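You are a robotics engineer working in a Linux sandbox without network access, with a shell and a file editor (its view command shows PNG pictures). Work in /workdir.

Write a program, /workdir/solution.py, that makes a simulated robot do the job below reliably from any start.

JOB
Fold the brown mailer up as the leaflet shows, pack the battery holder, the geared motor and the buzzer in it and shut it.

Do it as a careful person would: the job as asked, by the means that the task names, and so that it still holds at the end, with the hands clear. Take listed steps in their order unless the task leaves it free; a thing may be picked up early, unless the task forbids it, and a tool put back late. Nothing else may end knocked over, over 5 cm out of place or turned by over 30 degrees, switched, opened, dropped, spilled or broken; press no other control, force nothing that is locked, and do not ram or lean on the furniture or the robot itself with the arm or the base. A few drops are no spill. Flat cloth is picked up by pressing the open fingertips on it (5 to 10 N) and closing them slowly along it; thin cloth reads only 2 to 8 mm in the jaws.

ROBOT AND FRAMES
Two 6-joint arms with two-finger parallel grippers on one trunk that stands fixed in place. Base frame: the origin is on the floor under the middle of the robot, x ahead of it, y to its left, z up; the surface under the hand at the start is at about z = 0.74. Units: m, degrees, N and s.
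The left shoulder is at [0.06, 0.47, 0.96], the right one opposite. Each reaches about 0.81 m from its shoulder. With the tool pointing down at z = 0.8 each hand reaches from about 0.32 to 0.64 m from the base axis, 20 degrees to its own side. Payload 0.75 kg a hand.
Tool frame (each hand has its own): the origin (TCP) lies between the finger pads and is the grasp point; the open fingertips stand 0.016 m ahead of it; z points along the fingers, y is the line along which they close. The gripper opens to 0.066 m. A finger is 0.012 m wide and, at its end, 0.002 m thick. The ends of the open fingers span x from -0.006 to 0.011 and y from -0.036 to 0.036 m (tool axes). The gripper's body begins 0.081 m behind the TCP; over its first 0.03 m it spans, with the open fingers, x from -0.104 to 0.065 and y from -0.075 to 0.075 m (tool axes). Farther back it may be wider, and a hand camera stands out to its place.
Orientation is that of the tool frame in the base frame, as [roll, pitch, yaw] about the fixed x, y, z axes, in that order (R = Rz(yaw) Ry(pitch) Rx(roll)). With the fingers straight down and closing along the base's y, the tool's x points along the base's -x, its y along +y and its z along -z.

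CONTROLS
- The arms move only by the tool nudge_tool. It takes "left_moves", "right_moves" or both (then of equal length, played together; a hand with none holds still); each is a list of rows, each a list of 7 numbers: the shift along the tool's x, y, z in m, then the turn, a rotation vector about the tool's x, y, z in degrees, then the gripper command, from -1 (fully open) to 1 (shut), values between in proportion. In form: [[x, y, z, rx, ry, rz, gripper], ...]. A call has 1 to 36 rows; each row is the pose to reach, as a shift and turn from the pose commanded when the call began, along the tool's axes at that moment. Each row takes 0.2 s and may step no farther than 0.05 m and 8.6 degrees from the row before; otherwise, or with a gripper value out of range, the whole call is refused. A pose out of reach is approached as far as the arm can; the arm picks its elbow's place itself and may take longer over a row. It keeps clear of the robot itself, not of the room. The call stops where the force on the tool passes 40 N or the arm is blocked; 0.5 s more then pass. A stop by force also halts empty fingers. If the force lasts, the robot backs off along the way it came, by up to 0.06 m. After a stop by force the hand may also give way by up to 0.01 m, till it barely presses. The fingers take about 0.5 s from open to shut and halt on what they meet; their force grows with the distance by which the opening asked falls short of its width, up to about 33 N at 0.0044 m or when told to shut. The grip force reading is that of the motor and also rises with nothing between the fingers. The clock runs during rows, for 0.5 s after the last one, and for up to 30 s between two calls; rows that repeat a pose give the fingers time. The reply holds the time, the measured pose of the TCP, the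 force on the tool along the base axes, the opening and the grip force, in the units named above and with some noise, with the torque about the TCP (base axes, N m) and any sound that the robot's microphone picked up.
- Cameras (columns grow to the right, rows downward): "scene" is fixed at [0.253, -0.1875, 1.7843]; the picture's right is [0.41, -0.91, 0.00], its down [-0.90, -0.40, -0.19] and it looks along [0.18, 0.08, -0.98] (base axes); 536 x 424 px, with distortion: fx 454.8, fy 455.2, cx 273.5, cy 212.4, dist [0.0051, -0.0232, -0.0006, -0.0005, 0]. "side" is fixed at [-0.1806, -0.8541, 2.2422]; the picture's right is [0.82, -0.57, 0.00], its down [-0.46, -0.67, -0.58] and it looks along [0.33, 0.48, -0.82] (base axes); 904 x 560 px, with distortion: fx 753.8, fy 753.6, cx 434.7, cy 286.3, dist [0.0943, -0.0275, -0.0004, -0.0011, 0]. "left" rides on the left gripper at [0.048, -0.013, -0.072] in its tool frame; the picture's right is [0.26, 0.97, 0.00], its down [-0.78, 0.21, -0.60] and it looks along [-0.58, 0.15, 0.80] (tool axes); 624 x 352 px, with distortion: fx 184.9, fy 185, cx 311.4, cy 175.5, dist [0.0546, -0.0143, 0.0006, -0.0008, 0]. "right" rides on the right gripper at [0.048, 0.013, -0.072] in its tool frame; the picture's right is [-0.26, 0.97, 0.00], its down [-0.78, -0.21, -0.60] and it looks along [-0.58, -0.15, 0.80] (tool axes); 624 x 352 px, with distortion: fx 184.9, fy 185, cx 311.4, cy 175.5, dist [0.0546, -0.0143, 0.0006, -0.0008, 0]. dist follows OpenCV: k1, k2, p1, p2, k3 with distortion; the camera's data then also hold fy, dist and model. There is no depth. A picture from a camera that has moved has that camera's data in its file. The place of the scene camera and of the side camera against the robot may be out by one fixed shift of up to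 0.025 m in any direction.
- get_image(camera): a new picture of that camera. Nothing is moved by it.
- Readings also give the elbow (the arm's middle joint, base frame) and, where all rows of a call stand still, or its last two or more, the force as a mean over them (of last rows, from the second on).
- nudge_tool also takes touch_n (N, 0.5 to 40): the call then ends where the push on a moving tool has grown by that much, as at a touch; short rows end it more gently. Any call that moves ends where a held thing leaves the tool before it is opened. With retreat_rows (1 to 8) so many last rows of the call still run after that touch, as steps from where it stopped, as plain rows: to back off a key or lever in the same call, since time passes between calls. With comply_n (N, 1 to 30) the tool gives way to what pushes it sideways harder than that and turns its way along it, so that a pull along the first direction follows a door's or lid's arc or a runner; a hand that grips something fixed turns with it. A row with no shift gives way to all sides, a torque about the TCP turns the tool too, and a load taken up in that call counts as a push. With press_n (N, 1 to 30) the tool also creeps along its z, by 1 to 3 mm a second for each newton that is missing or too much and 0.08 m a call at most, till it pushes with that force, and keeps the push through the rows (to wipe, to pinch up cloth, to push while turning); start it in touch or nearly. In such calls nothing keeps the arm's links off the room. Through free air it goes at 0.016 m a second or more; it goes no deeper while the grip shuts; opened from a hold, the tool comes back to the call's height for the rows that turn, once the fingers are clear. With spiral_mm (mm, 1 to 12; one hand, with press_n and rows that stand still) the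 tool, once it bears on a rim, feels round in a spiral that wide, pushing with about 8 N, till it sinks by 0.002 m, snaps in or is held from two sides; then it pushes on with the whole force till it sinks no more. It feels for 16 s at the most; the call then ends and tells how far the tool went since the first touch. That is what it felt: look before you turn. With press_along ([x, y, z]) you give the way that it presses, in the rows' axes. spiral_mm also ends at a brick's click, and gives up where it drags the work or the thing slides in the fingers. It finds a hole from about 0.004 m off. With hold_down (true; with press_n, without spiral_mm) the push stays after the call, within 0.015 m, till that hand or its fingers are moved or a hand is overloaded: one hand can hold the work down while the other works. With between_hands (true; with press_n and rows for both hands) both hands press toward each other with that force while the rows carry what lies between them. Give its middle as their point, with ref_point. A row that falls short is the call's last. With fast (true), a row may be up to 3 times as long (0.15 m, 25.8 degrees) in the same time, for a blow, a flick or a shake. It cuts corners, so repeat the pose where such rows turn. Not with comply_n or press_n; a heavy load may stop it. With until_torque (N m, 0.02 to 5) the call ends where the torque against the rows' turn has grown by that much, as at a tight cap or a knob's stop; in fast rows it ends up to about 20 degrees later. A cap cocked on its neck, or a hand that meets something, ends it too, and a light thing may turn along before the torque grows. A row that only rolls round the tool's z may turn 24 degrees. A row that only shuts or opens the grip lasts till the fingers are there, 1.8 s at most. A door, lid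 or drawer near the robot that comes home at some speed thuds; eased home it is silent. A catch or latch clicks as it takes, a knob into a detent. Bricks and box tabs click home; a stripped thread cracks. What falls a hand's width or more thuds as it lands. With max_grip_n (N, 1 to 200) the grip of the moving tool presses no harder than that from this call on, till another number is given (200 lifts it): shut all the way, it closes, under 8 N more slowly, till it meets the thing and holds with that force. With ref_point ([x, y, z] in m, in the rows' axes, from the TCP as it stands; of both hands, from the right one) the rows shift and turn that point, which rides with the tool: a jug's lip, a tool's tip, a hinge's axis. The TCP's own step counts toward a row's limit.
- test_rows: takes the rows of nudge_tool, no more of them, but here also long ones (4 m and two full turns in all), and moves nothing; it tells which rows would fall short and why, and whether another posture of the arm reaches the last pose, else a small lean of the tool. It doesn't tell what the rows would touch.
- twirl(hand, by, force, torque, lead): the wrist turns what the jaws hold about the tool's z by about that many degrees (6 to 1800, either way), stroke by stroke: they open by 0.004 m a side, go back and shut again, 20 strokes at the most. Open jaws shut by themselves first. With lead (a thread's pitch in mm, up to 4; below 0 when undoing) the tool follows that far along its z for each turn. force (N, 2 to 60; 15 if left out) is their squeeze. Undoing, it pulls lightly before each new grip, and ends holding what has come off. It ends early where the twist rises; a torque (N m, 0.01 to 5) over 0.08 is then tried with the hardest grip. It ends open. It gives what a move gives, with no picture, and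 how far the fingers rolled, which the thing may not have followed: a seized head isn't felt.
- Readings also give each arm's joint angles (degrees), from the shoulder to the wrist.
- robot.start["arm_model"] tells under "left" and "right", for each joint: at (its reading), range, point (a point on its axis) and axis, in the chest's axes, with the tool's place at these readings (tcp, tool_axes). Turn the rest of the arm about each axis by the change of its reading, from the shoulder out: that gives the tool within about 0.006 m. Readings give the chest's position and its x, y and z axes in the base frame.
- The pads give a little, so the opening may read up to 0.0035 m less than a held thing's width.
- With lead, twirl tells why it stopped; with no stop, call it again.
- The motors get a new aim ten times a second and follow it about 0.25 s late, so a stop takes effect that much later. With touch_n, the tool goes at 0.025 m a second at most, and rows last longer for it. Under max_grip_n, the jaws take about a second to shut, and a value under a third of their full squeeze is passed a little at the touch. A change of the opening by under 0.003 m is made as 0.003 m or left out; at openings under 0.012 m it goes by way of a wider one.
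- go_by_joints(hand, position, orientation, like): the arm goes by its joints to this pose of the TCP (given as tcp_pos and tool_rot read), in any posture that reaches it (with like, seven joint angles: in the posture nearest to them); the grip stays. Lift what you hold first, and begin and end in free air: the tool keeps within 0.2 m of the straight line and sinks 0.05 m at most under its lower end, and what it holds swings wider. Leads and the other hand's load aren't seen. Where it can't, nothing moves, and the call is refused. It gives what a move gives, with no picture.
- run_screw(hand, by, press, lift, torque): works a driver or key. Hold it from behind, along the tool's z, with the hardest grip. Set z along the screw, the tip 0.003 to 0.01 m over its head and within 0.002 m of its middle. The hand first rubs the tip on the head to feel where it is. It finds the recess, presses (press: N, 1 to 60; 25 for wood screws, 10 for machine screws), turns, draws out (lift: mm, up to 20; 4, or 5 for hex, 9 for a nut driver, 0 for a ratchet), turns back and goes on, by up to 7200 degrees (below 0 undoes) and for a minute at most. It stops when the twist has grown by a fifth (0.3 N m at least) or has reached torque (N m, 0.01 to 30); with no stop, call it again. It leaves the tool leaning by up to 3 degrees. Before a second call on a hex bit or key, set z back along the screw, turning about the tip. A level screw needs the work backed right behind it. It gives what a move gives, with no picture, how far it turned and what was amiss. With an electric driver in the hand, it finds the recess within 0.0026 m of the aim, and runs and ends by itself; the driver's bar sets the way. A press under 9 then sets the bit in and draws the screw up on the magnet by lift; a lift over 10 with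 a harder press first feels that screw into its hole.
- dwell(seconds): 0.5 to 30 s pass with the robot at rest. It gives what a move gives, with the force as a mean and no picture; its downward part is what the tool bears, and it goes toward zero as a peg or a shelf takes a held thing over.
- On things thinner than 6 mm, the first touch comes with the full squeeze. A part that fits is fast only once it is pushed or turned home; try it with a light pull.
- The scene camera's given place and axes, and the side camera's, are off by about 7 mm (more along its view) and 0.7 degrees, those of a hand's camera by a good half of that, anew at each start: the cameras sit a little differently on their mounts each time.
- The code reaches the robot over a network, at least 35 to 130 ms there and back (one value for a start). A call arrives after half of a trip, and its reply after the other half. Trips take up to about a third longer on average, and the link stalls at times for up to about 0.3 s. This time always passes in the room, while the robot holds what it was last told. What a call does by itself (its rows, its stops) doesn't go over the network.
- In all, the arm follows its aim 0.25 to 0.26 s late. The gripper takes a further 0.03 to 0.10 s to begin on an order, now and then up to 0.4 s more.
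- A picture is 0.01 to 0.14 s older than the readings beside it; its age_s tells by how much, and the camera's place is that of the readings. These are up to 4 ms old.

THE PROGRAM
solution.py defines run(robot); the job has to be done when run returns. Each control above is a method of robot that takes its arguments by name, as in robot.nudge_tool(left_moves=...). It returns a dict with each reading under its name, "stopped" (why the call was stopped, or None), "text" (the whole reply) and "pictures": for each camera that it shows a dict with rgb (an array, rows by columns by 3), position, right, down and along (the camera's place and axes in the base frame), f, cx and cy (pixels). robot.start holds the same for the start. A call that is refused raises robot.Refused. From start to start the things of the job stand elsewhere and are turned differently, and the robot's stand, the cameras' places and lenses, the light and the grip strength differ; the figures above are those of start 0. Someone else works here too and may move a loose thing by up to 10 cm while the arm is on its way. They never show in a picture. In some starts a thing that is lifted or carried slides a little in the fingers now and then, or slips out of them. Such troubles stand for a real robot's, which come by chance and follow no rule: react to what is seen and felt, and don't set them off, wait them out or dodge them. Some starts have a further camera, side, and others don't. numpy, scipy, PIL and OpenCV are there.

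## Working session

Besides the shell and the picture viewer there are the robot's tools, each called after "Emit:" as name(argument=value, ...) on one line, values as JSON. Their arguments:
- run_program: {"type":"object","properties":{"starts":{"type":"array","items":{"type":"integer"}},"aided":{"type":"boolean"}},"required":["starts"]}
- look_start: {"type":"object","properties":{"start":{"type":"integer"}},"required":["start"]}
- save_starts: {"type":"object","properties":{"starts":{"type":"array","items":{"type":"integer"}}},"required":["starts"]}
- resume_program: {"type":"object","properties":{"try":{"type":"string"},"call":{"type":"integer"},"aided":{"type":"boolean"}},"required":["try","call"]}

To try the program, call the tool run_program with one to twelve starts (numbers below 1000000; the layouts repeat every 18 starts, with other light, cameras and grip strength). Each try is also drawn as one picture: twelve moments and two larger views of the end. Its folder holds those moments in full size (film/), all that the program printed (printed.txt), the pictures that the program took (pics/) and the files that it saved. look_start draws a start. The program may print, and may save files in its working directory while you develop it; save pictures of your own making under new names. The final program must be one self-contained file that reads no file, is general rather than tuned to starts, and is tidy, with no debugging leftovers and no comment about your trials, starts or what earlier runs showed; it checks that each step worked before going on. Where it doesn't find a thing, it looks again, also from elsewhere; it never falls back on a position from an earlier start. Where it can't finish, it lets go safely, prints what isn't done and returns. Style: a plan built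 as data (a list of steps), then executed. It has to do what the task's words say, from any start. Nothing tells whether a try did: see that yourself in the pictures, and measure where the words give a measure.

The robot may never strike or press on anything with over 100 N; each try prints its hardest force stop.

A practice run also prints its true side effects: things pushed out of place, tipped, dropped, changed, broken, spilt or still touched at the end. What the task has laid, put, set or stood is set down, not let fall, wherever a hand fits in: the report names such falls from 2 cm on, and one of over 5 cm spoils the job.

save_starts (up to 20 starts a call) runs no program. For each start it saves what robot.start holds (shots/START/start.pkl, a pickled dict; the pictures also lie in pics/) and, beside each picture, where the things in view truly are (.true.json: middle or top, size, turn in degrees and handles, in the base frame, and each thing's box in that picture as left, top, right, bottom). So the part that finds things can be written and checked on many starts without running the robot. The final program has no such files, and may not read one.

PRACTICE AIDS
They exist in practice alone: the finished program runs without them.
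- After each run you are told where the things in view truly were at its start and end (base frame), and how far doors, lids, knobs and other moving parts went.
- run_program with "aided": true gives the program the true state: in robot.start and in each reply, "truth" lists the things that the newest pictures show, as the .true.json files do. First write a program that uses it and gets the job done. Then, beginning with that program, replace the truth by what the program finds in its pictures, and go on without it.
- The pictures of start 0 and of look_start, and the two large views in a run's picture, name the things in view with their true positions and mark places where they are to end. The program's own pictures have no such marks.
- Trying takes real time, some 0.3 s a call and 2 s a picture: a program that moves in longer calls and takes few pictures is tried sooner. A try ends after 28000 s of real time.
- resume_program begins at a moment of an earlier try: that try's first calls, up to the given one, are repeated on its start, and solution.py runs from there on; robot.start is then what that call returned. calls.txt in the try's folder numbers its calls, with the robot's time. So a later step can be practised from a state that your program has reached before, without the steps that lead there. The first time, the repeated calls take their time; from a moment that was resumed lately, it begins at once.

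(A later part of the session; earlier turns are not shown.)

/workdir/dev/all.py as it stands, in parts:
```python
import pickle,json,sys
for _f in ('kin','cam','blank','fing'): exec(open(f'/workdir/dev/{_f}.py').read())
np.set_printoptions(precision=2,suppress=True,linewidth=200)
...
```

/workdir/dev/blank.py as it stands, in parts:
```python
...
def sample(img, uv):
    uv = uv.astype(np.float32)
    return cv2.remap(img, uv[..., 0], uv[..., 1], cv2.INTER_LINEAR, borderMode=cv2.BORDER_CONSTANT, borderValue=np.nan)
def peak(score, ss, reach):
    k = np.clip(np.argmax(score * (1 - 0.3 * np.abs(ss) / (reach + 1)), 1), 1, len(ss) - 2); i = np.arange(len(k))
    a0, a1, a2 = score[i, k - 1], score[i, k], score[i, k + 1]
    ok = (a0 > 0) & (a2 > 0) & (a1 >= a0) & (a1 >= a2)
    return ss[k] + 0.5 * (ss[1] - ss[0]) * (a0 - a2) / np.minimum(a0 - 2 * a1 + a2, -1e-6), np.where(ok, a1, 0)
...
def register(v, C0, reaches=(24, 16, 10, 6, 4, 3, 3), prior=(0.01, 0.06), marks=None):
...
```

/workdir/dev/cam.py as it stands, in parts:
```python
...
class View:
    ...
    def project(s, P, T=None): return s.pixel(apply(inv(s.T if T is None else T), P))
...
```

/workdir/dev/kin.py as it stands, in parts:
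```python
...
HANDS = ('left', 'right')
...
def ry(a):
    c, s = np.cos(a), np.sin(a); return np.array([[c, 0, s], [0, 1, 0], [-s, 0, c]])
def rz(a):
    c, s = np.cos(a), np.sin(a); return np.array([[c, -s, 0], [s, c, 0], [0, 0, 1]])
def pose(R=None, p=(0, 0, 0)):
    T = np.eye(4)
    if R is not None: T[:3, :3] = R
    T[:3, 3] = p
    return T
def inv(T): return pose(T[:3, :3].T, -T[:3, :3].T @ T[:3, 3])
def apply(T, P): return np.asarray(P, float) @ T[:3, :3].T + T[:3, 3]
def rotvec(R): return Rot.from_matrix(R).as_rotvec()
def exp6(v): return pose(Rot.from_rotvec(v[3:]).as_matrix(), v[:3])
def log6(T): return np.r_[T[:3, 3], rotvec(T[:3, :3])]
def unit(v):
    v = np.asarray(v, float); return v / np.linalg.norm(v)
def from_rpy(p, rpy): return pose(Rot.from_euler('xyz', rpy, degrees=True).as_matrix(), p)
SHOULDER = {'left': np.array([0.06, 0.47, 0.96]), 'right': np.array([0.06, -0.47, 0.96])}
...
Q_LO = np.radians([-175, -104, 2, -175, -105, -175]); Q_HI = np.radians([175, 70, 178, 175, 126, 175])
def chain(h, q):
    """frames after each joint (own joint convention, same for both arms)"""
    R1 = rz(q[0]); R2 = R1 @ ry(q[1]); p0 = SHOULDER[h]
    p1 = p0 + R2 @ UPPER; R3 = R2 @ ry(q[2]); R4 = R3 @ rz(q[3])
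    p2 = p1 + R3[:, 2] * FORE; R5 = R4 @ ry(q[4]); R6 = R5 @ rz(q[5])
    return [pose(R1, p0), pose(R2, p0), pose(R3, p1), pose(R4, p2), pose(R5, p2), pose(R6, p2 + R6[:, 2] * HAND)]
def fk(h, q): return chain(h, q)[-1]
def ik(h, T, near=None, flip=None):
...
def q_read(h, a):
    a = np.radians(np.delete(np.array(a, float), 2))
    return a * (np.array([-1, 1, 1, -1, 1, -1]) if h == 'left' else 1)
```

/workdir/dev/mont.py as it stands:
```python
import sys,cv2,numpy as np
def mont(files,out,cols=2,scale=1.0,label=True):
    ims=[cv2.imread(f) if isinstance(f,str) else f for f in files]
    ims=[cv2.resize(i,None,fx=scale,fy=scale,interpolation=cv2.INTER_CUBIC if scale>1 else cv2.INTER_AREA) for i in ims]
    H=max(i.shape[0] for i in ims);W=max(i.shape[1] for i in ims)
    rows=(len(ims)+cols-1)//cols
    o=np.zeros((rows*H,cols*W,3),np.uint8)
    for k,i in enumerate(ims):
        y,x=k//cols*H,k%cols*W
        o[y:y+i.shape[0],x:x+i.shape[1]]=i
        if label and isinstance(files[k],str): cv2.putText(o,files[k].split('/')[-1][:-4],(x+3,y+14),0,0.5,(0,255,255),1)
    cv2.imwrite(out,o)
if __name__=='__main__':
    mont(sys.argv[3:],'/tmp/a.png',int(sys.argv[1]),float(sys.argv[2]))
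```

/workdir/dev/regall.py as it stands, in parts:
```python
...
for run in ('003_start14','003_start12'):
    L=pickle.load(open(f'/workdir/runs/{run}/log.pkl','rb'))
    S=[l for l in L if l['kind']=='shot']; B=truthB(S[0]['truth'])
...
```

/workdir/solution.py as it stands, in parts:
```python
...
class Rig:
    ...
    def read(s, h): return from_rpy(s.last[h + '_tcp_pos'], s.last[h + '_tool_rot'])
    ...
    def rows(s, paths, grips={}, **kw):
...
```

```bash
cd /workdir; cat > dev/fing.py <<'E'
TIP_A, TIP_B = np.array([0.0083, 0.0019, 0.0153]), np.array([-0.0014, 0.0, 0.0153])
def finger_marks(width):
    """points on the fingers' outline in the tool frame, the outline's direction there and a point inside"""
    da, db, ex = np.array([0.2, 0.44, -1]), np.array([-0.35, 0.1, -1]), np.array([1., 0, 0])
    steps = np.arange(0.003, 0.03, 0.003)
    lines = [(TIP_A + t * da, da) for t in steps] + [(TIP_B + t * db, db) for t in steps] + [(TIP_B + t * ex, ex) for t in (0.0025, 0.004, 0.0055, 0.007)]
    inside = (TIP_A + TIP_B + 0.02 * (da + db)) / 2
    P = np.array([(p + [0, width / 2, 0]) * [1, s, 1] for s in (1, -1) for p, d in lines])
    D = np.array([d * [1, s, 1] for s in (1, -1) for p, d in lines])
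    I = np.array([(inside + [0, width / 2, 0]) * [1, s, 1] for s in (1, -1) for p, d in lines])
    return P, D, I
def find_fingers(v, M, width, reach):
    P, D, I = finger_marks(width); uv = v.project(P, M); t = v.project(P + 0.001 * D, M) - uv
    n = np.c_[t[:, 1], -t[:, 0]] / np.linalg.norm(t, axis=1)[:, None]; n *= np.sign((n * (uv - v.project(I, M))).sum(1))[:, None]
    lum = cv2.GaussianBlur(v.rgb.mean(-1).astype(np.float32), (0, 0), 0.6); bright = np.percentile(lum, 85)
    ss = np.arange(-reach, reach + 0.01, 0.5); N = n[:, None]; G = uv[:, None] + ss[None, :, None] * N
    step = (sample(lum, G + N) - sample(lum, G - N)) / bright
    clear = (sample(lum, G - 2.5 * N) < 0.45 * bright) & (sample(lum, G + 2.5 * N) > 0.55 * bright)
    d, a = peak(np.where(clear & np.isfinite(step), step, -1), ss, reach); ok = a > 0.12
    return P[ok], n[ok], (uv + d[:, None] * n)[ok]
def solve(res, x, sigma, x0, scale, rounds=4):
    """robust least squares with a Gaussian prior; returns the solution and its information matrix"""
    W = 1 / np.asarray(sigma, float) ** 2
    for k in range(rounds):
        r = res(x)
        if k % 2 == 0: J = np.stack([(res(x + e) - r) / 1e-6 for e in 1e-6 * np.eye(len(x))], 1)
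        w = 1 / (1 + (r / scale) ** 2); H = J.T @ (J * w[:, None])
        x = x - np.linalg.solve(H + np.diag(W), J.T @ (w * r) + W * (x - x0))
    return x, H
E
cat > dev/arm.py <<'E'
TABLE = 0.74
def tool_pose(p, z, x_hint):
    z = unit(z); x = np.asarray(x_hint, float); x = unit(x - z * (x @ z))
    return pose(np.c_[x, np.cross(z, x), z], p)
def flat(x, y, yaw): return pose(rz(yaw), [x, y, TABLE])
def gravity(h, q):
    c = chain(h, q)
    masses = [(1, 0.8, apply(c[1], [0.02, 0, 0.21])), (2, 0.32, apply(c[2], [0, 0, 0.1])), (3, 0.41, apply(c[2], [0, 0, 0.25])), (4, 0.115, apply(c[4], [0, 0, 0.04])), (5, 0.85, apply(c[5], [-0.015, 0, -0.105]))]
    out = np.zeros(6)
    for j, k in ((1, 1), (2, 1), (3, 2), (4, 1)):
        a = c[j][:3, k]
        out[j] = sum(9.81 * m * ((p - c[j][:3, 3]) @ [a[1], -a[0], 0]) for i, m, p in masses if i >= j)
    return out
SAG = np.radians([0, 0.14, 0.11, 0.55, 0.15, 0]); PLAY = np.radians([0.12, 0.1, 0.42, 0.18, 0.2, 0.22]); PLAY_LOAD = np.radians([0, 0.075, 0, 0, 0, 0])
CAL_SIGMA = np.r_[[0.003] * 3, [0.005] * 3, [0.005] * 3, [0.008] * 3, [0.015] * 3, [0.06] * 3]
class Arm:
    def __init__(s, h, start):
        s.h = h; s.x = np.zeros(18); s.grip = -1.0; s.views = []; s.fingers = []
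        s.q = q_read(h, start[h + '_joint angles']); s.take(start)
        s.mount0 = inv(s.read) @ View(start['pictures'][h]).given
        s.q_cmd = s.q.copy(); s.q_aim = s.q.copy(); s.side = np.zeros(6); s.bias = np.zeros(6); s.cmd = s.read.copy()
    def take(s, r):
        s.read = from_rpy(r[s.h + '_tcp_pos'], r[s.h + '_tool_rot']); s.width = r[s.h + '_grip_width']
        q = q_read(s.h, r[s.h + '_joint angles']); fine = ik(s.h, s.read, q)
        s.q = fine if fine is not None and np.abs(fine - q).max() < 0.02 else q
        s.force = np.array(r[s.h + '_ft_force'])
    def tool(s, q=None, x=None):
        x = s.x if x is None else x; S = pose(p=SHOULDER[s.h])
        return S @ exp6(x[:6]) @ inv(S) @ fk(s.h, (s.q if q is None else q) + x[12:])
    def mount(s, x=None): return s.mount0 @ exp6((s.x if x is None else x)[6:12])
    def joints(s, T, near):
        S = pose(p=SHOULDER[s.h]); q = ik(s.h, S @ inv(exp6(s.x[:6])) @ inv(S) @ T, near + s.x[12:])
        return None if q is None else q - s.x[12:]
    def aim(s): return s.tool(s.q_aim)
    def order(s, q):
        """the motor command that brings the joints from their last aim to q against weight and friction"""
        s.side = np.clip(s.side + (q - s.q_aim) / np.radians(0.1), -1, 1); s.q_aim = q; g = gravity(s.h, q)
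        s.q_cmd = q - SAG * g + (PLAY + PLAY_LOAD * np.abs(g)) * s.side + s.bias
        return fk(s.h, s.q_cmd)
def calibrate(arms, B, views):
    """fits both arms' joint zeros, stands and camera mounts, and the blank's place, to the registered views"""
    def res(x):
        Bx = B @ pose(rz(x[38]), [x[36], x[37], 0]); out = []
        for i, a in enumerate(arms):
            xa = x[18 * i:18 * i + 18]; M = a.mount(xa)
            out += [L @ log6(inv(Bx @ C) @ a.tool(q, xa) @ M) for h, q, C, L in views if h == a.h]
            out += [((v.project(P, M) - uv) * n).sum(1) for v, P, n, uv in a.fingers]
        return np.concatenate(out)
    x = np.r_[arms[0].x, arms[1].x, 0, 0, 0]
    for scale in (30, 2.5): x, H = solve(res, x, np.r_[CAL_SIGMA, CAL_SIGMA, 0.015, 0.015, 0.03], np.zeros(39), scale)
    arms[0].x, arms[1].x = x[:18], x[18:36]
    return B @ pose(rz(x[38]), [x[36], x[37], 0]), res(x)
def whiten(H): return np.linalg.inv(np.linalg.cholesky(np.linalg.inv(H + np.eye(6)) + np.diag([0.0004 ** 2] * 3 + [0.002 ** 2] * 3)))
class Trouble(Exception): pass
class Rig:
    def __init__(s, robot):
        s.robot = robot; s.arm = {h: Arm(h, robot.start) for h in HANDS}; s.reply = robot.start
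    def take(s, r):
        s.reply = r
        for a in s.arm.values(): a.take(r)
    def jump(s, h, q):
        a = s.arm[h]; T = a.order(q)
        s.take(s.robot.go_by_joints(hand=h, position=T[:3, 3].tolist(), orientation=Rot.from_matrix(T[:3, :3]).as_euler('xyz', degrees=True).tolist(), like=np.insert(np.degrees(q * q_read(h, [np.degrees(1)] * 7)), 2, 0).tolist()))
        a.cmd = T
    def play(s, paths, grips=None, **kw):
        """paths: joint aims, one a row, for one or both hands"""
        n = max(len(p) for p in paths.values()); grips = grips or {}
        for i in range(0, n, 36):
            moves = {}
            for h, p in paths.items():
                a = s.arm[h]; a.grip = grips.get(h, a.grip); back = inv(a.cmd); rows = []
                for q in (list(p) + [p[-1]] * n)[:n][i:i + 36]:
                    a.cmd = a.order(q); v = log6(back @ a.cmd); rows.append(np.r_[v[:3], np.degrees(v[3:]), a.grip].tolist())
                moves[h + '_moves'] = rows
            s.take(s.robot.nudge_tool(**moves, **kw))
            if s.reply['stopped']: raise Trouble(s.reply['stopped'])
    def track(s, h, poses, step=0.02, turn=5.0):
        """joint aims along straight lines through the poses"""
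        a = s.arm[h]; q = a.q_aim; A = a.aim(); out = []
        for T in poses:
            d = T[:3, 3] - A[:3, 3]; w = rotvec(A[:3, :3].T @ T[:3, :3])
            n = int(max(np.linalg.norm(d) / step, np.degrees(np.linalg.norm(w)) / turn)) + 1
            for k in range(1, n + 1):
                q = a.joints(pose(A[:3, :3] @ Rot.from_rotvec(w * k / n).as_matrix(), A[:3, 3] + d * k / n), q)
                if q is None or (q < Q_LO + 0.02).any() or (q > Q_HI - 0.02).any(): raise Trouble('the %s hand cannot reach its aim %s' % (h, q if q is None else np.degrees(q)))
                out.append(q)
            A = T
        return out
    def move(s, h, poses, step=0.02, grip=None, **kw):
        s.play({h: s.track(h, poses, step)}, None if grip is None else {h: grip}, **kw)
    def swing(s, h, q):
        a = s.arm[h]; Q = [a.q_aim + (q - a.q_aim) * t for t in np.linspace(0, 1, 21)]; T = [fk(h, x) for x in Q]
        d = np.array([log6(inv(A) @ B) for A, B in zip(T[:-1], T[1:])])
        n = int(20 * max(np.linalg.norm(d[:, :3], axis=1).max() / 0.032, np.degrees(np.linalg.norm(d[:, 3:], axis=1).max()) / 6.5)) + 1
        return [a.q_aim + (q - a.q_aim) * k / n for k in range(1, n + 1)]
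    def settle(s, h, tol=0.0008, tries=4):
        a = s.arm[h]
        for k in range(tries):
            if np.linalg.norm(a.tool()[:3, 3] - a.aim()[:3, 3]) < tol: return
            e = a.q_aim - a.q; big = np.abs(e) > np.radians([0.06, 0.06, 0.08, 0.2, 0.12, 0.4])
            turn = big & (np.sign(e) * a.side < 0.5)
            a.side = np.where(big, np.sign(e), a.side); a.bias = a.bias + np.where(big & ~turn, 0.9 * e, 0)
            s.play({h: [a.q_aim] * 2})
    def look(s, cam):
        r = s.robot.get_image(camera=cam); v = View(r['pictures'][cam])
        if cam in HANDS:
            a = s.arm[cam]; q = ik(cam, v.given @ inv(a.mount0), a.q); v.q = a.q if q is None else q
            v.T = a.tool(v.q) @ a.mount()
        return v
E
cat > dev/cal0.py <<'E'
SIDE = {'left': 1, 'right': -1}
def park_q(rig, h): return rig.arm[h].joints(tool_pose([0.3, 0.47 * SIDE[h], 1.05], [0, 0, -1], [-1, 0, 0]), np.radians([0, 0, 100, 0, 80, 0]))
LOOKS = [(10, 90, 0, 0.02, 0.08), (40, 60, 50, 0.06, 0.08), (50, 100, 100, 0.0, 0.1), (15, 130, 60, 0.0, 0.02), (45, 110, -20, 0.08, 0.06), (40, 25, -50, 0.1, 0.06), (15, 0, -80, 0.04, 0.08), (50, 70, 0, 0.0, 0.03)]
def look_pose(rig, h, B, tilt, az, roll, ahead, aside):
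    a = rig.arm[h]; sg = SIDE[h]; t, az, roll = np.radians([tilt, -sg * az, -sg * roll])
    R = rz(az) @ ry(-t) @ rz(-az) @ rz(roll) @ np.diag([-1., 1, -1])
    d = R @ unit([-0.3, 0, 0.95]); spot = B[:3, 3] + [ahead, sg * aside, 0]
    p = spot - d * 0.18 / max(-d[2], 0.7) - R @ a.mount0[:3, 3]; p[2] = max(p[2], TABLE + 0.09); p[0] = max(p[0], 0.3)
    for k in range(30):
        q = a.joints(pose(R, p), np.radians([-sg * 40, 20, 80, 0, 70, 0]))
        if q is not None and (q > Q_LO + 0.1).all() and (q < Q_HI - 0.1).all() and q[2] > 0.5: return q
        p[:2] += 0.015 * unit((SHOULDER[h] - p)[:2])
def fit_fingers(a, v):
    x = a.x[6:12].copy()
    for reach in (24, 16, 10, 6, 3):
        P, n, uv = find_fingers(v, a.mount0 @ exp6(x), a.width, reach)
        if len(P) < 8: return
        x, H = solve(lambda x: ((v.project(P, a.mount0 @ exp6(x)) - uv) * n).sum(1), x, CAL_SIGMA[6:12], np.zeros(6), reach / 4)
    r = ((v.project(P, a.mount0 @ exp6(x)) - uv) * n).sum(1)
    print('fingers', len(P), np.abs(r).max().round(2), (x[:3] * 1e3).round(1), np.degrees(x[3:]).round(2))
    if (np.abs(r) < 0.7).sum() >= 36 and len(a.fingers) < 2: a.fingers.append((v, P, n, uv)); a.x[6:12] = x
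def survey(rig, B):
    views = []; arms = [rig.arm[h] for h in HANDS]
    for h in HANDS: rig.jump(h, park_q(rig, h))
    for h in HANDS:
        for spec in LOOKS:
            q = look_pose(rig, h, B, *spec); a = rig.arm[h]
            rig.play({h: rig.swing(h, q) + [q] * 2}); v = rig.look(h)
            if len(a.fingers) < 2: fit_fingers(a, v); v.T = a.tool(v.q) @ a.mount()
            f = register(v, inv(B) @ v.T)
            good = 0 if f is None else (np.abs(f['r']) < 1.2).sum()
            print(h, np.degrees(q).round(), good, len(f['r']), (f['x'][:3] * 1e3).round(1), np.degrees(f['x'][3:]).round(1))
            if good >= 60 and good > 0.75 * len(f['r']):
                views.append((h, v.q, f['C'], whiten(f['H'])))
                if len(views) % 2: B, r = calibrate(arms, B, views)
        rig.play({h: rig.swing(h, park_q(rig, h))})
    B, r = calibrate(arms, B, views)
    print('res', r.std().round(2), np.abs(r).max().round(1), B[:2, 3], np.degrees(np.arctan2(B[1, 0], B[0, 0])))
    for a in arms: print((a.x.reshape(6, 3) * np.array([1e3, 57.3, 1e3, 57.3, 57.3, 57.3])[:, None]).round(1).ravel())
    return B
E
cat > dev/harness.py <<'E'
import pickle, os, time
np.set_printoptions(precision=1, suppress=True, linewidth=200)
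class Spy:
    def __init__(s, robot, n=0): s.r = robot; s.n = n; s.start = robot.start; s.Refused = robot.Refused; s.truth = {}; s.log = []
    def __getattr__(s, name):
        def f(**kw):
            r = getattr(s.r, name)(**kw); s.n += 1
            if name == 'get_image': s.truth = {t['name'].replace('brown mailer ', ''): t for t in r.get('truth', [])}
            for l in r['text'].split('\n'):
                if 'sound' in l or 'heard' in l or 'click' in l: print('   [%d] %s' % (s.n, l))
            return r
        return f
def checkpoint(rig, name, **state):
    spy = rig.robot; rig.robot = None
    pickle.dump((rig, spy.n, state), open('ck_%s.pkl' % name, 'wb')); rig.robot = spy
    print('CHECKPOINT', name, 'call', spy.n)
class _U(pickle.Unpickler):
    def find_class(s, m, n): return globals()[n] if n in globals() and not m.startswith(('numpy', 'scipy')) else super().find_class(m, n)
def restore(robot, path):
    rig, n, state = _U(open(path, 'rb')).load(); rig.robot = Spy(robot, n)
    return rig, state
SHORT = {'front wall': 'F', 'back wall': 'Bk', 'lid': 'lid', 'tuck flap': 'tuck'}
def short(n): return SHORT.get(n) or ''.join(w[0] for w in n.split()).upper()
def show(rig, tag, cams=('scene',), B=None):
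    T = {}
    for c in cams: rig.look(c); T.update(rig.robot.truth)
    m = T.get('brown mailer'); s = ''
    if m: s = 'M%s %s t%s' % (m['centre'], m['yaw'], m['tilt'])
    print('[%d] %s:' % (rig.robot.n, tag), s, ' '.join('%s=%.0f' % (short(n), t['now']) for n, t in sorted(T.items()) if 'now' in t and abs(t['now']) > 0.5))
    return T
def truthB(tr):
    m = [t for t in tr if t['name'] == 'brown mailer'][0]
    return flat(m['centre'][0], m['centre'][1], np.radians(m['yaw']))
E
cat > dev/exp2.py <<'E'
def run(robot):
    rig=Rig(Spy(robot)); B=survey(rig,truthB(robot.start['truth']))
    checkpoint(rig,'cal',B=B)
    rng=np.random.default_rng(0)
    h='right'; a=rig.arm[h]
    T0=B@tool_pose([0.15,0,0.08],[-0.6,0,-0.7],[0,-1,0])
    rig.play({h:rig.swing(h,a.joints(T0,a.q))})
    for k in range(14):
        T=pose(p=rng.normal(size=3)*[0.02,0.02,0.012]*(1 if k<7 else 0.2))@T0
        rig.move(h,[T],step=0.005); out=[]
        for i in range(4):
            out.append((a.tool()[:3,3]-T[:3,3])*1e3); e=np.degrees(a.q-a.q_aim)
            if i==0: e0=e
            rig.settle(h,tries=1)
        print(np.array(out).ravel(),(e0*10).round(),(np.degrees(a.bias)*10).round())
E
cat > dev/mk.sh <<'E'
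#!/bin/bash
cd /workdir; cat dev/kin.py dev/cam.py dev/blank.py dev/fing.py dev/arm.py dev/cal0.py dev/harness.py "$@" > solution.py; python3 -c "import ast;ast.parse(open('solution.py').read())"
E
chmod +x dev/mk.sh; dev/mk.sh dev/exp2.py
```

```text
(no output)
```

Emit:
run_program(starts=[14], aided=true)

```text
start 14: the program crashed; ended at 84 s after 36 calls; force stops 0; side effects: none; picture: runs/004_start14/film.png
truly, at the start (base frame, m): brown mailer middle [0.309, -0.025, 0.741], turned -104.0 degrees; battery holder middle [0.396, 0.338, 0.749], turned 33.0 degrees; brown mailer inside top [0.313, -0.026, 0.743], turned -104.0 degrees; geared motor middle [0.352, -0.459, 0.749], turned 122.0 degrees; buzzer middle [0.489, -0.262, 0.748], turned 80.0 degrees; brown mailer left outer wall middle [0.341, 0.104, 0.741], turned to -0.0 degrees (shut 90.0, open 0.0); brown mailer left back ear middle [0.428, 0.071, 0.741], turned to 0.0 degrees (shut 90.0, open 0.0); brown mailer left wall top middle [0.35, 0.14, 0.741], turned to 0.0 degrees (shut 90.0, open 0.0); brown mailer left front ear middle [0.25, 0.115, 0.741], turned to -0.0 degrees (shut 90.0, open 0.0); brown mailer right back ear middle [0.368, -0.165, 0.741], turned to 0.0 degrees (shut 90.0, open 0.0); brown mailer back wall middle [0.399, -0.047, 0.741], turned to -0.0 degrees (shut 90.0, open 0.0); brown mailer left inner wall middle [0.359, 0.176, 0.741], turned to 0.0 degrees (shut 90.0, open 0.0); brown mailer right lid wing middle [0.461, -0.179, 0.741], turned to 0.0 degrees (shut 90.0, open 0.0); brown mailer right inner wall middle [0.259, -0.225, 0.741], turned to 0.0 degrees (shut 90.0, open 0.0); brown mailer front wall middle [0.219, -0.002, 0.741],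 turned to 0.0 degrees (shut 90.0, open 0.0); brown mailer right wall top middle [0.268, -0.189, 0.741], turned to 0.0 degrees (shut 90.0, open 0.0)
truly, at the end (base frame, m): brown mailer middle [0.309, -0.025, 0.741], turned -104.0 degrees; battery holder middle [0.396, 0.338, 0.749], turned 33.0 degrees; brown mailer inside top [0.313, -0.026, 0.743], turned -104.0 degrees; geared motor middle [0.352, -0.459, 0.749], turned 122.0 degrees; buzzer middle [0.489, -0.262, 0.748], turned 80.0 degrees; brown mailer right inner wall middle [0.259, -0.225, 0.741], turned to 0.0 degrees (shut 90.0, open 0.0); brown mailer right wall top middle [0.268, -0.189, 0.741], turned to 0.0 degrees (shut 90.0, open 0.0); brown mailer left inner wall middle [0.359, 0.176, 0.741], turned to 0.0 degrees (shut 90.0, open 0.0); brown mailer right back ear middle [0.368, -0.165, 0.741], turned to 0.0 degrees (shut 90.0, open 0.0); brown mailer right outer wall middle [0.277, -0.153, 0.741], turned to -0.0 degrees (shut 90.0, open 0.0)
truly, parts that move: brown mailer left outer wall turns from 90 (shut) to 0 (open) degrees: -0 at the start, -0 to -0 on the way, -0 at the end; brown mailer left back ear turns from 90 (shut) to 0 (open) degrees: 0 at the start, 0 to 0 on the way, 0 at the end; brown mailer left wall top turns from 90 (shut) to 0 (open) degrees: 0 at the start, 0 to 0 on the way, 0 at the end; brown mailer left front ear turns from 90 (shut) to 0 (open) degrees: -0 at the start, -0 to -0 on the way, -0 at the end; brown mailer right back ear turns from 90 (shut) to 0 (open) degrees: 0 at the start, 0 to 0 on the way, 0 at the end; brown mailer back wall turns from 90 (shut) to 0 (open) degrees: -0 at the start, -0 to -0 on the way, -0 at the end; brown mailer left inner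 wall turns from 90 (shut) to 0 (open) degrees: 0 at the start, 0 to 0 on the way, 0 at the end; brown mailer right lid wing turns from 90 (shut) to 0 (open) degrees: 0 at the start, 0 to 0 on the way, 0 at the end
fingers 38 0.56 [ 2.2 -4.4  1.5] [0.  0.1 0.1]
left [-53.  25.  97.  -8.  49. -49.] 183 197 [-0.   3.4  2.2] [1.4 1.4 0.7]
fingers 41 0.61 [ 2.2 -4.4  1.5] [0.  0.1 0.1]
left [-46.   5. 141.  62. -12. -60.] 219 225 [ 2.2  0.7 -0.5] [-1.   0.8  0.6]
left [-18.  22. 127. -71.  51. 140.] 247 248 [ 1.   0.1 -3.4] [-1.4  0.7  1.4]
left [-53.  35.  79. -15.  61.  12.] 189 204 [-2.4  1.3 -0.4] [0.2 0.3 0.2]
left [-29.  32. 100. -55.  55. -13.] 182 186 [-1.  -1.5  0.4] [0.3 0.1 0.1]
left [ -71.   20.  115. -115.  -33.    6.] 154 157 [-0.7  0.6  0.5] [ 0.1  0.  -0.1]
left [ -66.   30.   89.   18.   54. -157.] 140 149 [ 0.4  0.3 -0.1] [ 0.1 -0.2 -0. ]
left [-46.  16. 139.  43. -30. -94.] 185 187 [-0.5 -1.8  0.7] [-0.3  0.   0. ]
fingers 40 0.53 [ 2.4 -1.  -2.8] [0.1 0.  0.2]
right [ 50.  18. 110.   9.  45.  44.] 176 186 [-5.   1.  -4.4] [ 2.4 -3.8  2.9]
fingers 36 1.45 [ 2.4 -1.  -2.7] [0.  0.1 0.2]
right [ 38.   1. 147. -71. -18.  58.] 236 241 [-1.1  0.9  4.5] [-0.8 -0.   0.3]
fingers 27 0.73 [ 2.3 -1.  -2.7] [0.1 0.1 0.3]
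right [  10.   21.  129.   65.   54. -146.] 289 292 [-1.  -1.1  2.6] [-0.5  1.5  1. ]
fingers 39 0.57 [ 2.4 -1.  -2.8] [0.1 0.  0.3]
right [ 50.  29.  91.  16.  56. -23.] 172 180 [-2.2 -0.8  0.3] [-0.1  0.7  0.2]
right [ 23.  29. 106.  54.  55.   3.] 183 200 [-1.2  0.5  0. ] [-0.3  0.4  0.4]
right [ 68.  13. 126. 107. -31.  -4.] 158 167 [-0.3  2.8  2.1] [-0.3  0.2 -0.2]
right [ 64.  23. 102. -19.  46. 151.] 138 151 [-0.2  2.   1.7] [ 0.3  0.1 -0.3]
right [ 38.  12. 146. -50. -36.  88.] 198 203 [-0.9 -0.4  0. ] [-0.2  0.3 -0.1]
res 0.64 5.2 [ 0.3 -0. ] -104.40556838004251
[-0.2  1.3 -0.1 -0.  -0.1  0.   1.4 -5.   1.6 -0.4  0.5  0.1  0.2  0.4 -0.4 -1.7  2.   1.8]
[ 0.2 -1.3 -0.5  0.4  0.3 -0.1  1.5 -1.3 -2.6 -0.1  0.6  0.4 -0.5  0.  -0.3  1.3  3.2  3.2]
Traceback (most recent call last):
  File "solution.py", line 349, in run
    checkpoint(rig,'cal',B=B)
    ~~~~~~~~~~^^^^^^^^^^^^^^^
  File "solution.py", line 328, in checkpoint
    pickle.dump((rig, spy.n, state), open('ck_%s.pkl' % name, 'wb')); rig.robot = spy
    ~~~~~~~~~~~^^^^^^^^^^^^^^^^^^^^^^^^^^^^^^^^^^^^^^^^^^^^^^^^^^^^^
_pickle.PicklingError: Can't pickle <class '<run_path>.Rig'>: import of module '<run_path>' failed
```

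```bash
cd /workdir; python3 - <<'E'
s=open('dev/harness.py').read()
s=s.replace("    spy = rig.robot; rig.robot = None\n","    import sys, types\n    m = types.ModuleType(__name__); m.__dict__.update(globals()); sys.modules[__name__] = m\n    spy = rig.robot; rig.robot = None\n")
open('dev/harness.py','w').write(s)
s=open('dev/cal0.py').read()
s=s.replace("    print('fingers'","    if 0: print('fingers'").replace("            print(h, np","            if 0: print(h, np")
open('dev/cal0.py','w').write(s)
E
cat > dev/exp2.py <<'E'
def tip_pose(B,p,z,x,off):
    T=B@tool_pose(p,z,x); return T@pose(p=-np.array(off))
def run(robot):
    rig=Rig(Spy(robot)); B=survey(rig,truthB(robot.start['truth']))
    checkpoint(rig,'cal',B=B)
    rng=np.random.default_rng(0)
    h='right'; a=rig.arm[h]
    zz=[-0.5,0,-0.85]; C=[0.0035,0,0.0155]
    T0=tip_pose(B,[0.03,0,0.07],zz,[0,-1,0],C)
    rig.play({h:rig.swing(h,a.joints(T0,a.q))},{h:1})
    for k in range(10):
        T=pose(p=rng.normal(size=3)*[0.02,0.02,0.012]*(1 if k<5 else 0.2))@T0
        rig.move(h,[T],step=0.005); out=[]
        for i in range(4):
            out.append((a.tool()[:3,3]-T[:3,3])*1e3); e=np.degrees(a.q-a.q_aim)
            if i==0: e0=e
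            rig.settle(h,tries=1)
        print(np.array(out).ravel(),(e0*10).round(),(np.degrees(a.bias)*10).round())
    rig.move(h,[tip_pose(B,[0.03,0,0.012],zz,[0,-1,0],C)],step=0.01); rig.settle(h)
    for z in (0.006,0.003,0.001,-0.001,-0.003):
        rig.move(h,[tip_pose(B,[0.03,0,z],zz,[0,-1,0],C)],step=0.002); print(z,apply(inv(B)@a.tool(),C)*1e3,a.force)
    checkpoint(rig,'hold',B=B)
    h='left'; a=rig.arm[h]; e=np.radians(40); zz=[np.cos(e),0,-np.sin(e)]; xx=[0,-1,0]
    lo=1 if tool_pose([0,0,0],zz,xx)[2,1]<0 else -1; O=[0.0035,lo*0.035,0.0155]
    rig.play({h:rig.swing(h,a.joints(tip_pose(B,[-0.25,0,0.07],zz,xx,O),a.q))})
    rig.move(h,[tip_pose(B,[-0.25,0,0.008],zz,xx,O)],step=0.01); rig.settle(h)
    for x,z in ((-0.25,0.002),(-0.25,0),(-0.25,-0.002),(-0.243,-0.002),(-0.239,-0.002),(-0.235,-0.002),(-0.23,-0.002),(-0.22,-0.002)):
        rig.move(h,[tip_pose(B,[x,0,z],zz,xx,O)],step=0.002); print(x,z,apply(inv(B)@a.tool(),O)*1e3,a.force)
        if x>-0.245: show(rig,'in',(h,))
    show(rig,'end',('scene','side'))
E
dev/mk.sh dev/exp2.py
```

```text
(no output)
```

Emit:
run_program(starts=[14], aided=true)

```text
start 14: the program ran to its end; ended at 157 s after 102 calls; force stops 0; side effects: homework box is still touched; homework box left inner is still touched; picture: runs/005_start14/film.png
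truly, at the start (base frame, m): brown mailer middle [0.309, -0.025, 0.741], turned -104.0 degrees; battery holder middle [0.396, 0.338, 0.749], turned 33.0 degrees; brown mailer inside top [0.313, -0.026, 0.743], turned -104.0 degrees; geared motor middle [0.352, -0.459, 0.749], turned 122.0 degrees; buzzer middle [0.489, -0.262, 0.748], turned 80.0 degrees; brown mailer left outer wall middle [0.341, 0.104, 0.741], turned to -0.0 degrees (shut 90.0, open 0.0); brown mailer left back ear middle [0.428, 0.071, 0.741], turned to 0.0 degrees (shut 90.0, open 0.0); brown mailer left wall top middle [0.35, 0.14, 0.741], turned to 0.0 degrees (shut 90.0, open 0.0); brown mailer left front ear middle [0.25, 0.115, 0.741], turned to -0.0 degrees (shut 90.0, open 0.0); brown mailer right back ear middle [0.368, -0.165, 0.741], turned to 0.0 degrees (shut 90.0, open 0.0); brown mailer back wall middle [0.399, -0.047, 0.741], turned to -0.0 degrees (shut 90.0, open 0.0); brown mailer left inner wall middle [0.359, 0.176, 0.741], turned to 0.0 degrees (shut 90.0, open 0.0); brown mailer right lid wing middle [0.461, -0.179, 0.741], turned to 0.0 degrees (shut 90.0, open 0.0); brown mailer right inner wall middle [0.259, -0.225, 0.741], turned to 0.0 degrees (shut 90.0, open 0.0); brown mailer front wall middle [0.219, -0.002, 0.741], turned to 0.0 degrees (shut 90.0, open 0.0); brown mailer right wall top middle [0.268, -0.189, 0.741], turned to 0.0 degrees (shut 90.0, open 0.0)
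truly, at the end (base frame, m): brown mailer middle [0.312, -0.022, 0.741], turned -104.0 degrees; battery holder middle [0.421, 0.413, 0.749], turned 35.0 degrees; brown mailer inside top [0.316, -0.023, 0.743], turned -104.0 degrees; geared motor middle [0.352, -0.459, 0.749], turned 122.0 degrees; buzzer middle [0.489, -0.262, 0.748], turned 80.0 degrees; brown mailer left inner wall middle [0.363, 0.179, 0.742], turned to 0.0 degrees (shut 90.0, open 0.0); brown mailer left wall top middle [0.354, 0.143, 0.742], turned to 0.0 degrees (shut 90.0, open 0.0); brown mailer right outer wall middle [0.279, -0.15, 0.742], turned to 0.0 degrees (shut 90.0, open 0.0); brown mailer back wall middle [0.402, -0.044, 0.742], turned to 0.0 degrees (shut 90.0, open 0.0); brown mailer front wall middle [0.222, 0.001, 0.742], turned to 0.0 degrees (shut 90.0, open 0.0); brown mailer left outer wall middle [0.345, 0.107, 0.742], turned to 0.1 degrees (shut 90.0, open 0.0); brown mailer right back ear middle [0.371, -0.162, 0.742], turned to 0.0 degrees (shut 90.0, open 0.0); brown mailer right front ear middle [0.193, -0.117, 0.742], turned to 0.0 degrees (shut 90.0, open 0.0); brown mailer right wall top middle [0.27, -0.186, 0.742], turned to -0.0 degrees (shut 90.0, open 0.0); brown mailer left back ear middle [0.431, 0.073, 0.742], turned to 0.0 degrees (shut 90.0, open 0.0); brown mailer left front ear middle [0.253, 0.119, 0.742], turned to 0.0 degrees (shut 90.0, open 0.0)
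truly, parts that move: brown mailer left outer wall turns from 90 (shut) to 0 (open) degrees: -0 at the start, -0 to 0.1 on the way, 0.1 at the end; brown mailer left back ear turns from 90 (shut) to 0 (open) degrees: 0 at the start, 0 to 0 on the way, 0 at the end; brown mailer left wall top turns from 90 (shut) to 0 (open) degrees: 0 at the start, 0 to 0 on the way, 0 at the end; brown mailer left front ear turns from 90 (shut) to 0 (open) degrees: -0 at the start, -0 to -0 on the way, 0 at the end; brown mailer right back ear turns from 90 (shut) to 0 (open) degrees: 0 at the start, 0 to 0 on the way, 0 at the end; brown mailer back wall turns from 90 (shut) to 0 (open) degrees: -0 at the start, -0 to -0 on the way, 0 at the end; brown mailer left inner wall turns from 90 (shut) to 0 (open) degrees: 0 at the start, 0 to 0 on the way, 0 at the end; brown mailer right lid wing turns from 90 (shut) to 0 (open) degrees: 0 at the start, 0 to 0 on the way, 0 at the end
res 0.67 6.6 [ 0.3 -0. ] -104.34007839033187
[-0.3  1.  -0.3 -0.1 -0.2  0.   1.4 -5.   1.6 -0.4  0.5  0.   0.2  0.4 -0.4 -1.7  2.   1.7]
[ 0.3 -1.  -0.   0.3  0.4 -0.1  1.4 -1.3 -2.6 -0.1  0.6  0.4 -0.5 -0.  -0.3  1.3  3.3  3.1]
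CHECKPOINT cal call 36
[ 1.6  1.7 -0.5  0.5  0.5  1.7 -0.2 -0.9 -0.9  0.4 -0.1  0.4] [-1.  4. -6. -0.  2. -1.] [ 0. -3.  1.  0. -2.  4.]
[ 0.5  0.  -0.4  0.5  0.  -0.4  0.5  0.  -0.4  0.5  0.  -0.4] [ 0.  1.  0. -3. -2.  5.] [ 0. -3.  1.  0. -2.  4.]
[ 0.3 -0.3  2.7 -0.  -0.6  0.  -0.  -0.6  0.  -0.  -0.6  0. ] [ 0. -4.  1. -8.  0. 10.] [ 0.  1.  0.  0. -2.  4.]
[ 0.2 -0.8 -0.7 -1.9 -1.6 -1.6  0.2  1.2  0.7  0.2  0.2  0.3] [  2.   0.   1. -24.  -3.  26.] [ -1.   1.   0.  19.  -2. -20.]
[ 0.9  0.6  0.5 -1.3 -0.  -0.7 -1.5  1.1 -0.3 -0.4  0.7 -0.3] [ -2.   0.   0.  28.  -2. -31.] [-0. -0.  0. -2. -0.  4.]
[ 0.9  0.8  0.6  1.4 -0.9 -0.2 -0.2 -0.5 -1.3  0.1 -0.6  0.3] [-0.  1. -3. -4.  1.  7.] [-0. -1.  0. -2. -0.  4.]
[-0.  -1.8  1.8 -0.2  1.  -0.3  1.6  1.1  1.3  0.9 -0.5 -0.8] [  1.  -5.   5. -15.  -4.  20.] [ 1.  2. -3. -2.  3.  4.]
[-1.9  0.7 -1.9  0.  -0.2 -1.1 -0.5  0.9  2.2  0.  -0.7  1.2] [ 2.  3. -2. -2.  3.  6.] [-1.  0. -1. -5.  3.  3.]
[ 0.3 -0.8  0.8  0.2 -0.1  0.   0.2 -0.1  0.   0.2 -0.1  0. ] [ -1.  -1.  -1. -10.   4.   9.] [-0.  1. -1. -5. -1.  3.]
[ 1.  -1.  -0.6  0.6 -1.8 -1.6 -1.3  1.4  0.5 -1.3  1.5  0.6] [  1.   1.  -1. -23.   1.  22.] [-0.  1. -0. -3. -1.  1.]
0.006 [29.4 -0.9  6. ] [-2.5 -3.6  4.3]
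0.003 [29.2 -0.5  4. ] [-3.4 -4.9  4.9]
0.001 [27.1 -0.1  3.7] [-4.3 -5.3  9.2]
-0.001 [25.5  0.6  3.8] [-2.8 -6.6 12.2]
-0.003 [23.8  1.   3.9] [-3.8 -6.9 13.1]
CHECKPOINT hold call 81
-0.25 0.002 [-248.2    0.8    3.3] [-3.6  1.8  4.2]
-0.25 0 [-248.2    0.5    1.2] [-3.9  2.7  3.8]
-0.25 -0.002 [-248.4    0.3    0.2] [-6.4  4.3  7.8]
-0.243 -0.002 [-247.7    1.5   -0.1] [-5.9  7.8 10.9]
[92] in: M[0.312, -0.02, 0.741] -104.0 t0 
-0.239 -0.002 [-246.9    2.5   -0.3] [-4.  11.2 12.5]
[94] in: M[0.312, -0.02, 0.741] -104.0 t0 
-0.235 -0.002 [-246.2    3.1    0.1] [-5.7 11.9 14.1]
[96] in: M[0.312, -0.02, 0.741] -104.0 t0 
-0.23 -0.002 [-244.     9.3    0.2] [-2.6  8.9  9.1]
[98] in: M[0.312, -0.02, 0.741] -104.0 t0 
-0.22 -0.002 [-242.9   13.8    0.4] [-1.6 13.8 10.5]
[100] in: M[0.312, -0.021, 0.741] -104.0 t0 
[102] end: M[0.312, -0.022, 0.741] -104.0 t0
```

```bash
cd /workdir; ls runs/005_start14/pics | grep png | tail -8; python3 - <<'E'
import sys;sys.path.insert(0,'dev')
from mont import *
P='runs/005_start14/pics/'
a=cv2.imread(P+'092_left.png');b=cv2.imread(P+'100_left.png')
z=lambda i:cv2.resize(i[100:218,210:418],None,fx=3,fy=3,interpolation=cv2.INTER_CUBIC)
s=cv2.imread(P+'102_side.png');c=cv2.imread(P+'101_scene.png')
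mont([z(a),z(b),c[40:394],s[100:454,140:764]],'/tmp/a.png',2)
E
```

```text
044_right.png
112_left.png
114_left.png
116_left.png
118_left.png
120_left.png
121_scene.png
122_side.png[ WARN:0@0.009] global loadsave.cpp:275 findDecoder imread_('runs/005_start14/pics/092_left.png'): can't open/read file: check file path/integrity
[ WARN:0@0.009] global loadsave.cpp:275 findDecoder imread_('runs/005_start14/pics/100_left.png'): can't open/read file: check file path/integrity
[ WARN:0@0.009] global loadsave.cpp:275 findDecoder imread_('runs/005_start14/pics/102_side.png'): can't open/read file: check file path/integrity
[ WARN:0@0.009] global loadsave.cpp:275 findDecoder imread_('runs/005_start14/pics/101_scene.png'): can't open/read file: check file path/integrity
Traceback (most recent call last):
  File "<stdin>", line 7, in <module>
  File "<stdin>", line 5, in <lambda>
TypeError: 'NoneType' object is not subscriptable
```

View /tmp/a.png

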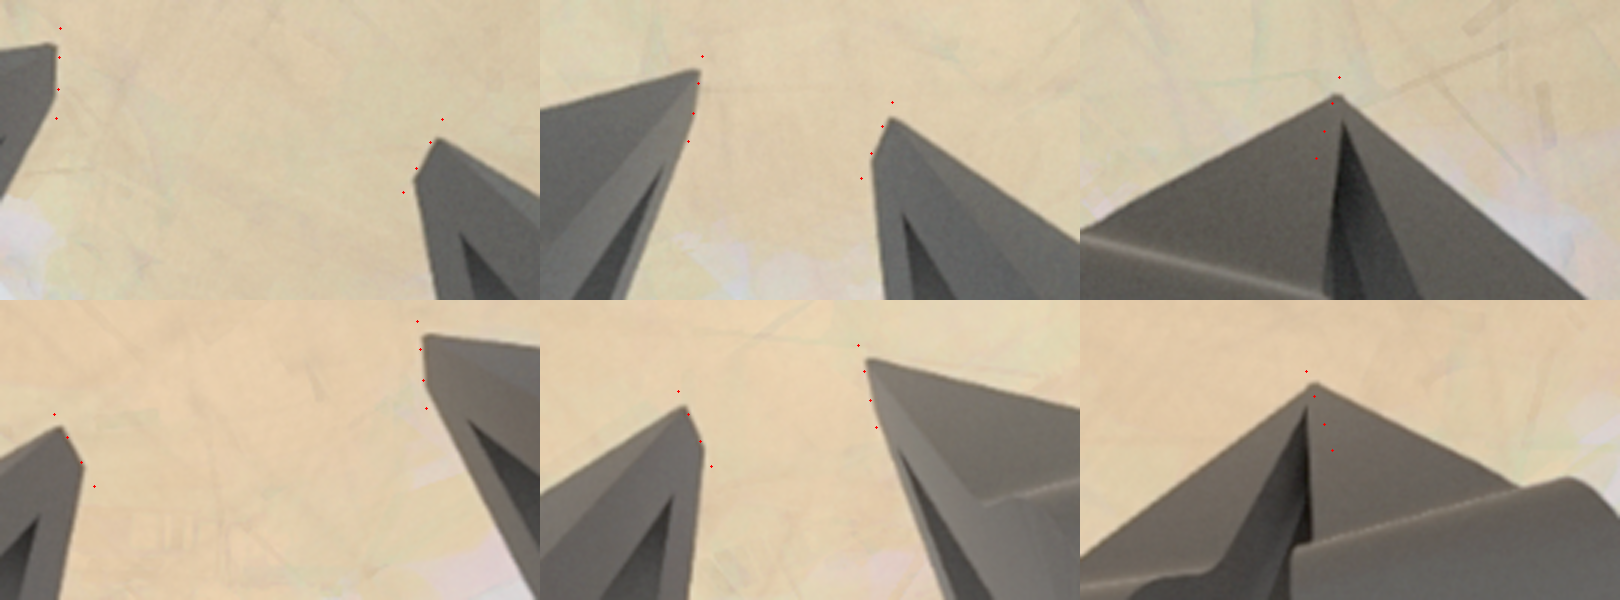

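```bash
cd /workdir; rm /tmp/a.png; python3 - <<'E'
import sys;sys.path.insert(0,'dev')
from mont import *
P='runs/005_start14/pics/'
a=cv2.imread(P+'112_left.png');b=cv2.imread(P+'120_left.png')
z=lambda i:cv2.resize(i[100:218,210:418],None,fx=3,fy=3,interpolation=cv2.INTER_CUBIC)
s=cv2.imread(P+'122_side.png');c=cv2.imread(P+'121_scene.png')
mont([z(a),z(b),c[40:394],s[100:454,140:764]],'/tmp/a.png',2)
s=open('dev/harness.py').read()
s=s.replace("            if name == 'get_image': s.truth","            if name == 'get_image': pickle.dump((r['pictures'][kw['camera']], r.get('truth')), open('p%03d_%s.pkl' % (s.n, kw['camera']), 'wb'))\n            if name == 'get_image': s.truth")
open('dev/harness.py','w').write(s)
E
cat > dev/v.py <<'E'
# usage: v.py RUNPREFIX cols scale n1 n2 ... (call numbers; a-b for range)
import sys,glob,pickle,os;sys.path.insert(0,'/workdir/dev')
from mont import *
if os.path.exists('/tmp/a.png'): os.remove('/tmp/a.png')
d=sorted(glob.glob('/workdir/runs/'+sys.argv[1]+'*'))[-1]; ims=[]
for a in sys.argv[4:]:
    cam=''
    if ':' in a: a,cam=a.split(':')
    r=a.split('-')
    for n in range(int(r[0]),int(r[-1])+1):
        for f in glob.glob(d+'/p%03d_%s*.pkl'%(n,cam)):
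            p,_=pickle.load(open(f,'rb')); im=p['rgb'][...,::-1].copy()
            if 'side' in f or 'scene' in f:
                X=np.array([0.36,0,0.8])-p['position']; u=p['f']*np.array([X@p['right'],X@p['down']])/(X@p['along'])+[p['cx'],p['cy']]
                k=1.25*p['f']/(X@p['along'])/500; im=cv2.warpAffine(im,np.array([[k*.64,0,u[0]-312*k*.64],[0,k*.64,u[1]-176*k*.64]]),(624,352),flags=cv2.WARP_INVERSE_MAP|cv2.INTER_CUBIC)
                im=(255*(im/255.)**0.8).astype(np.uint8)
            cv2.putText(im,f.split('/')[-1][1:-4],(3,18),0,0.7,(0,0,255),2); ims.append(im)
mont(ims,'/tmp/a.png',int(sys.argv[2]),float(sys.argv[3]))
E
```

```text
(no output)
```

View /tmp/a.png

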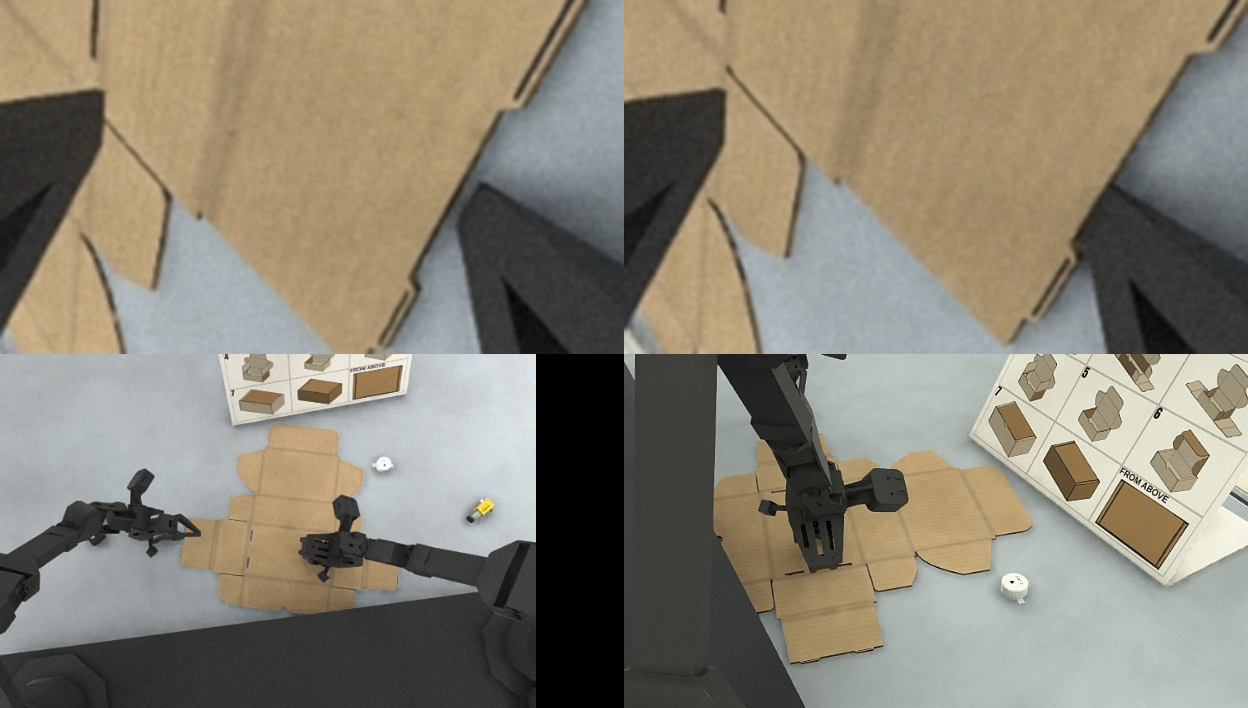

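```bash
cd /workdir; cat > dev/exp3.py <<'E'
def tip_pose(B,p,z,x,off):
    T=B@tool_pose(p,z,x); return T@pose(p=-np.array(off))
def relocate(rig,h,B):
    v=rig.look(h); f=register(v,inv(B)@v.T,reaches=(16,10,6,4,3),prior=(0.004,0.01)); L=whiten(f['H'])
    D=lambda x:B@pose(rz(x[2]),[x[0],x[1],0])
    x,_=solve(lambda x:L@log6(inv(D(x)@f['C'])@v.T),np.zeros(3),[0.05,0.05,0.2],np.zeros(3),100)
    print('reloc',x[:2]*1e3,np.degrees(x[2]).round(2),len(f['r']),(abs(f['r'])<1.2).sum()); return D(x)
def run(robot):
    rig,st=restore(robot,'/workdir/runs/005_start14/ck_hold.pkl'); B=st['B']
    h='left'; a=rig.arm[h]; first=True
    for el,zp in ((32,0.0005),(45,0.0005),(62,0.001)):
        e=np.radians(el); zz=[np.cos(e),0,-np.sin(e)]; xx=[0,-1,0]
        lo=1 if tool_pose([0,0,0],zz,xx)[2,1]<0 else -1; O=[0.0035,lo*0.035,0.0155]
        P=lambda x,z:tip_pose(B,[x,0,z],zz,xx,O)
        if first: rig.play({h:rig.swing(h,a.joints(P(-0.25,0.07),a.q))}); first=False
        else: rig.move(h,[P(-0.26,0.05)])
        B=relocate(rig,h,B); print('el',el,np.degrees(a.q))
        rig.move(h,[P(-0.255,0.008)],step=0.01); rig.settle(h)
        for x,z in ((-0.249,0.002),(-0.245,zp),(-0.241,zp),(-0.237,zp),(-0.232,zp),(-0.232,0.008),(-0.232,0.016),(-0.222,0.016)):
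            rig.move(h,[P(x,z)],step=0.002); print(x,z,apply(inv(B)@a.tool(),O)*1e3,a.force)
            if x>-0.235: show(rig,'in',(h,))
        rig.move(h,[P(-0.26,0.016)],step=0.005); show(rig,'out',(h,))
E
dev/mk.sh dev/exp3.py
```

```text
(no output)
```

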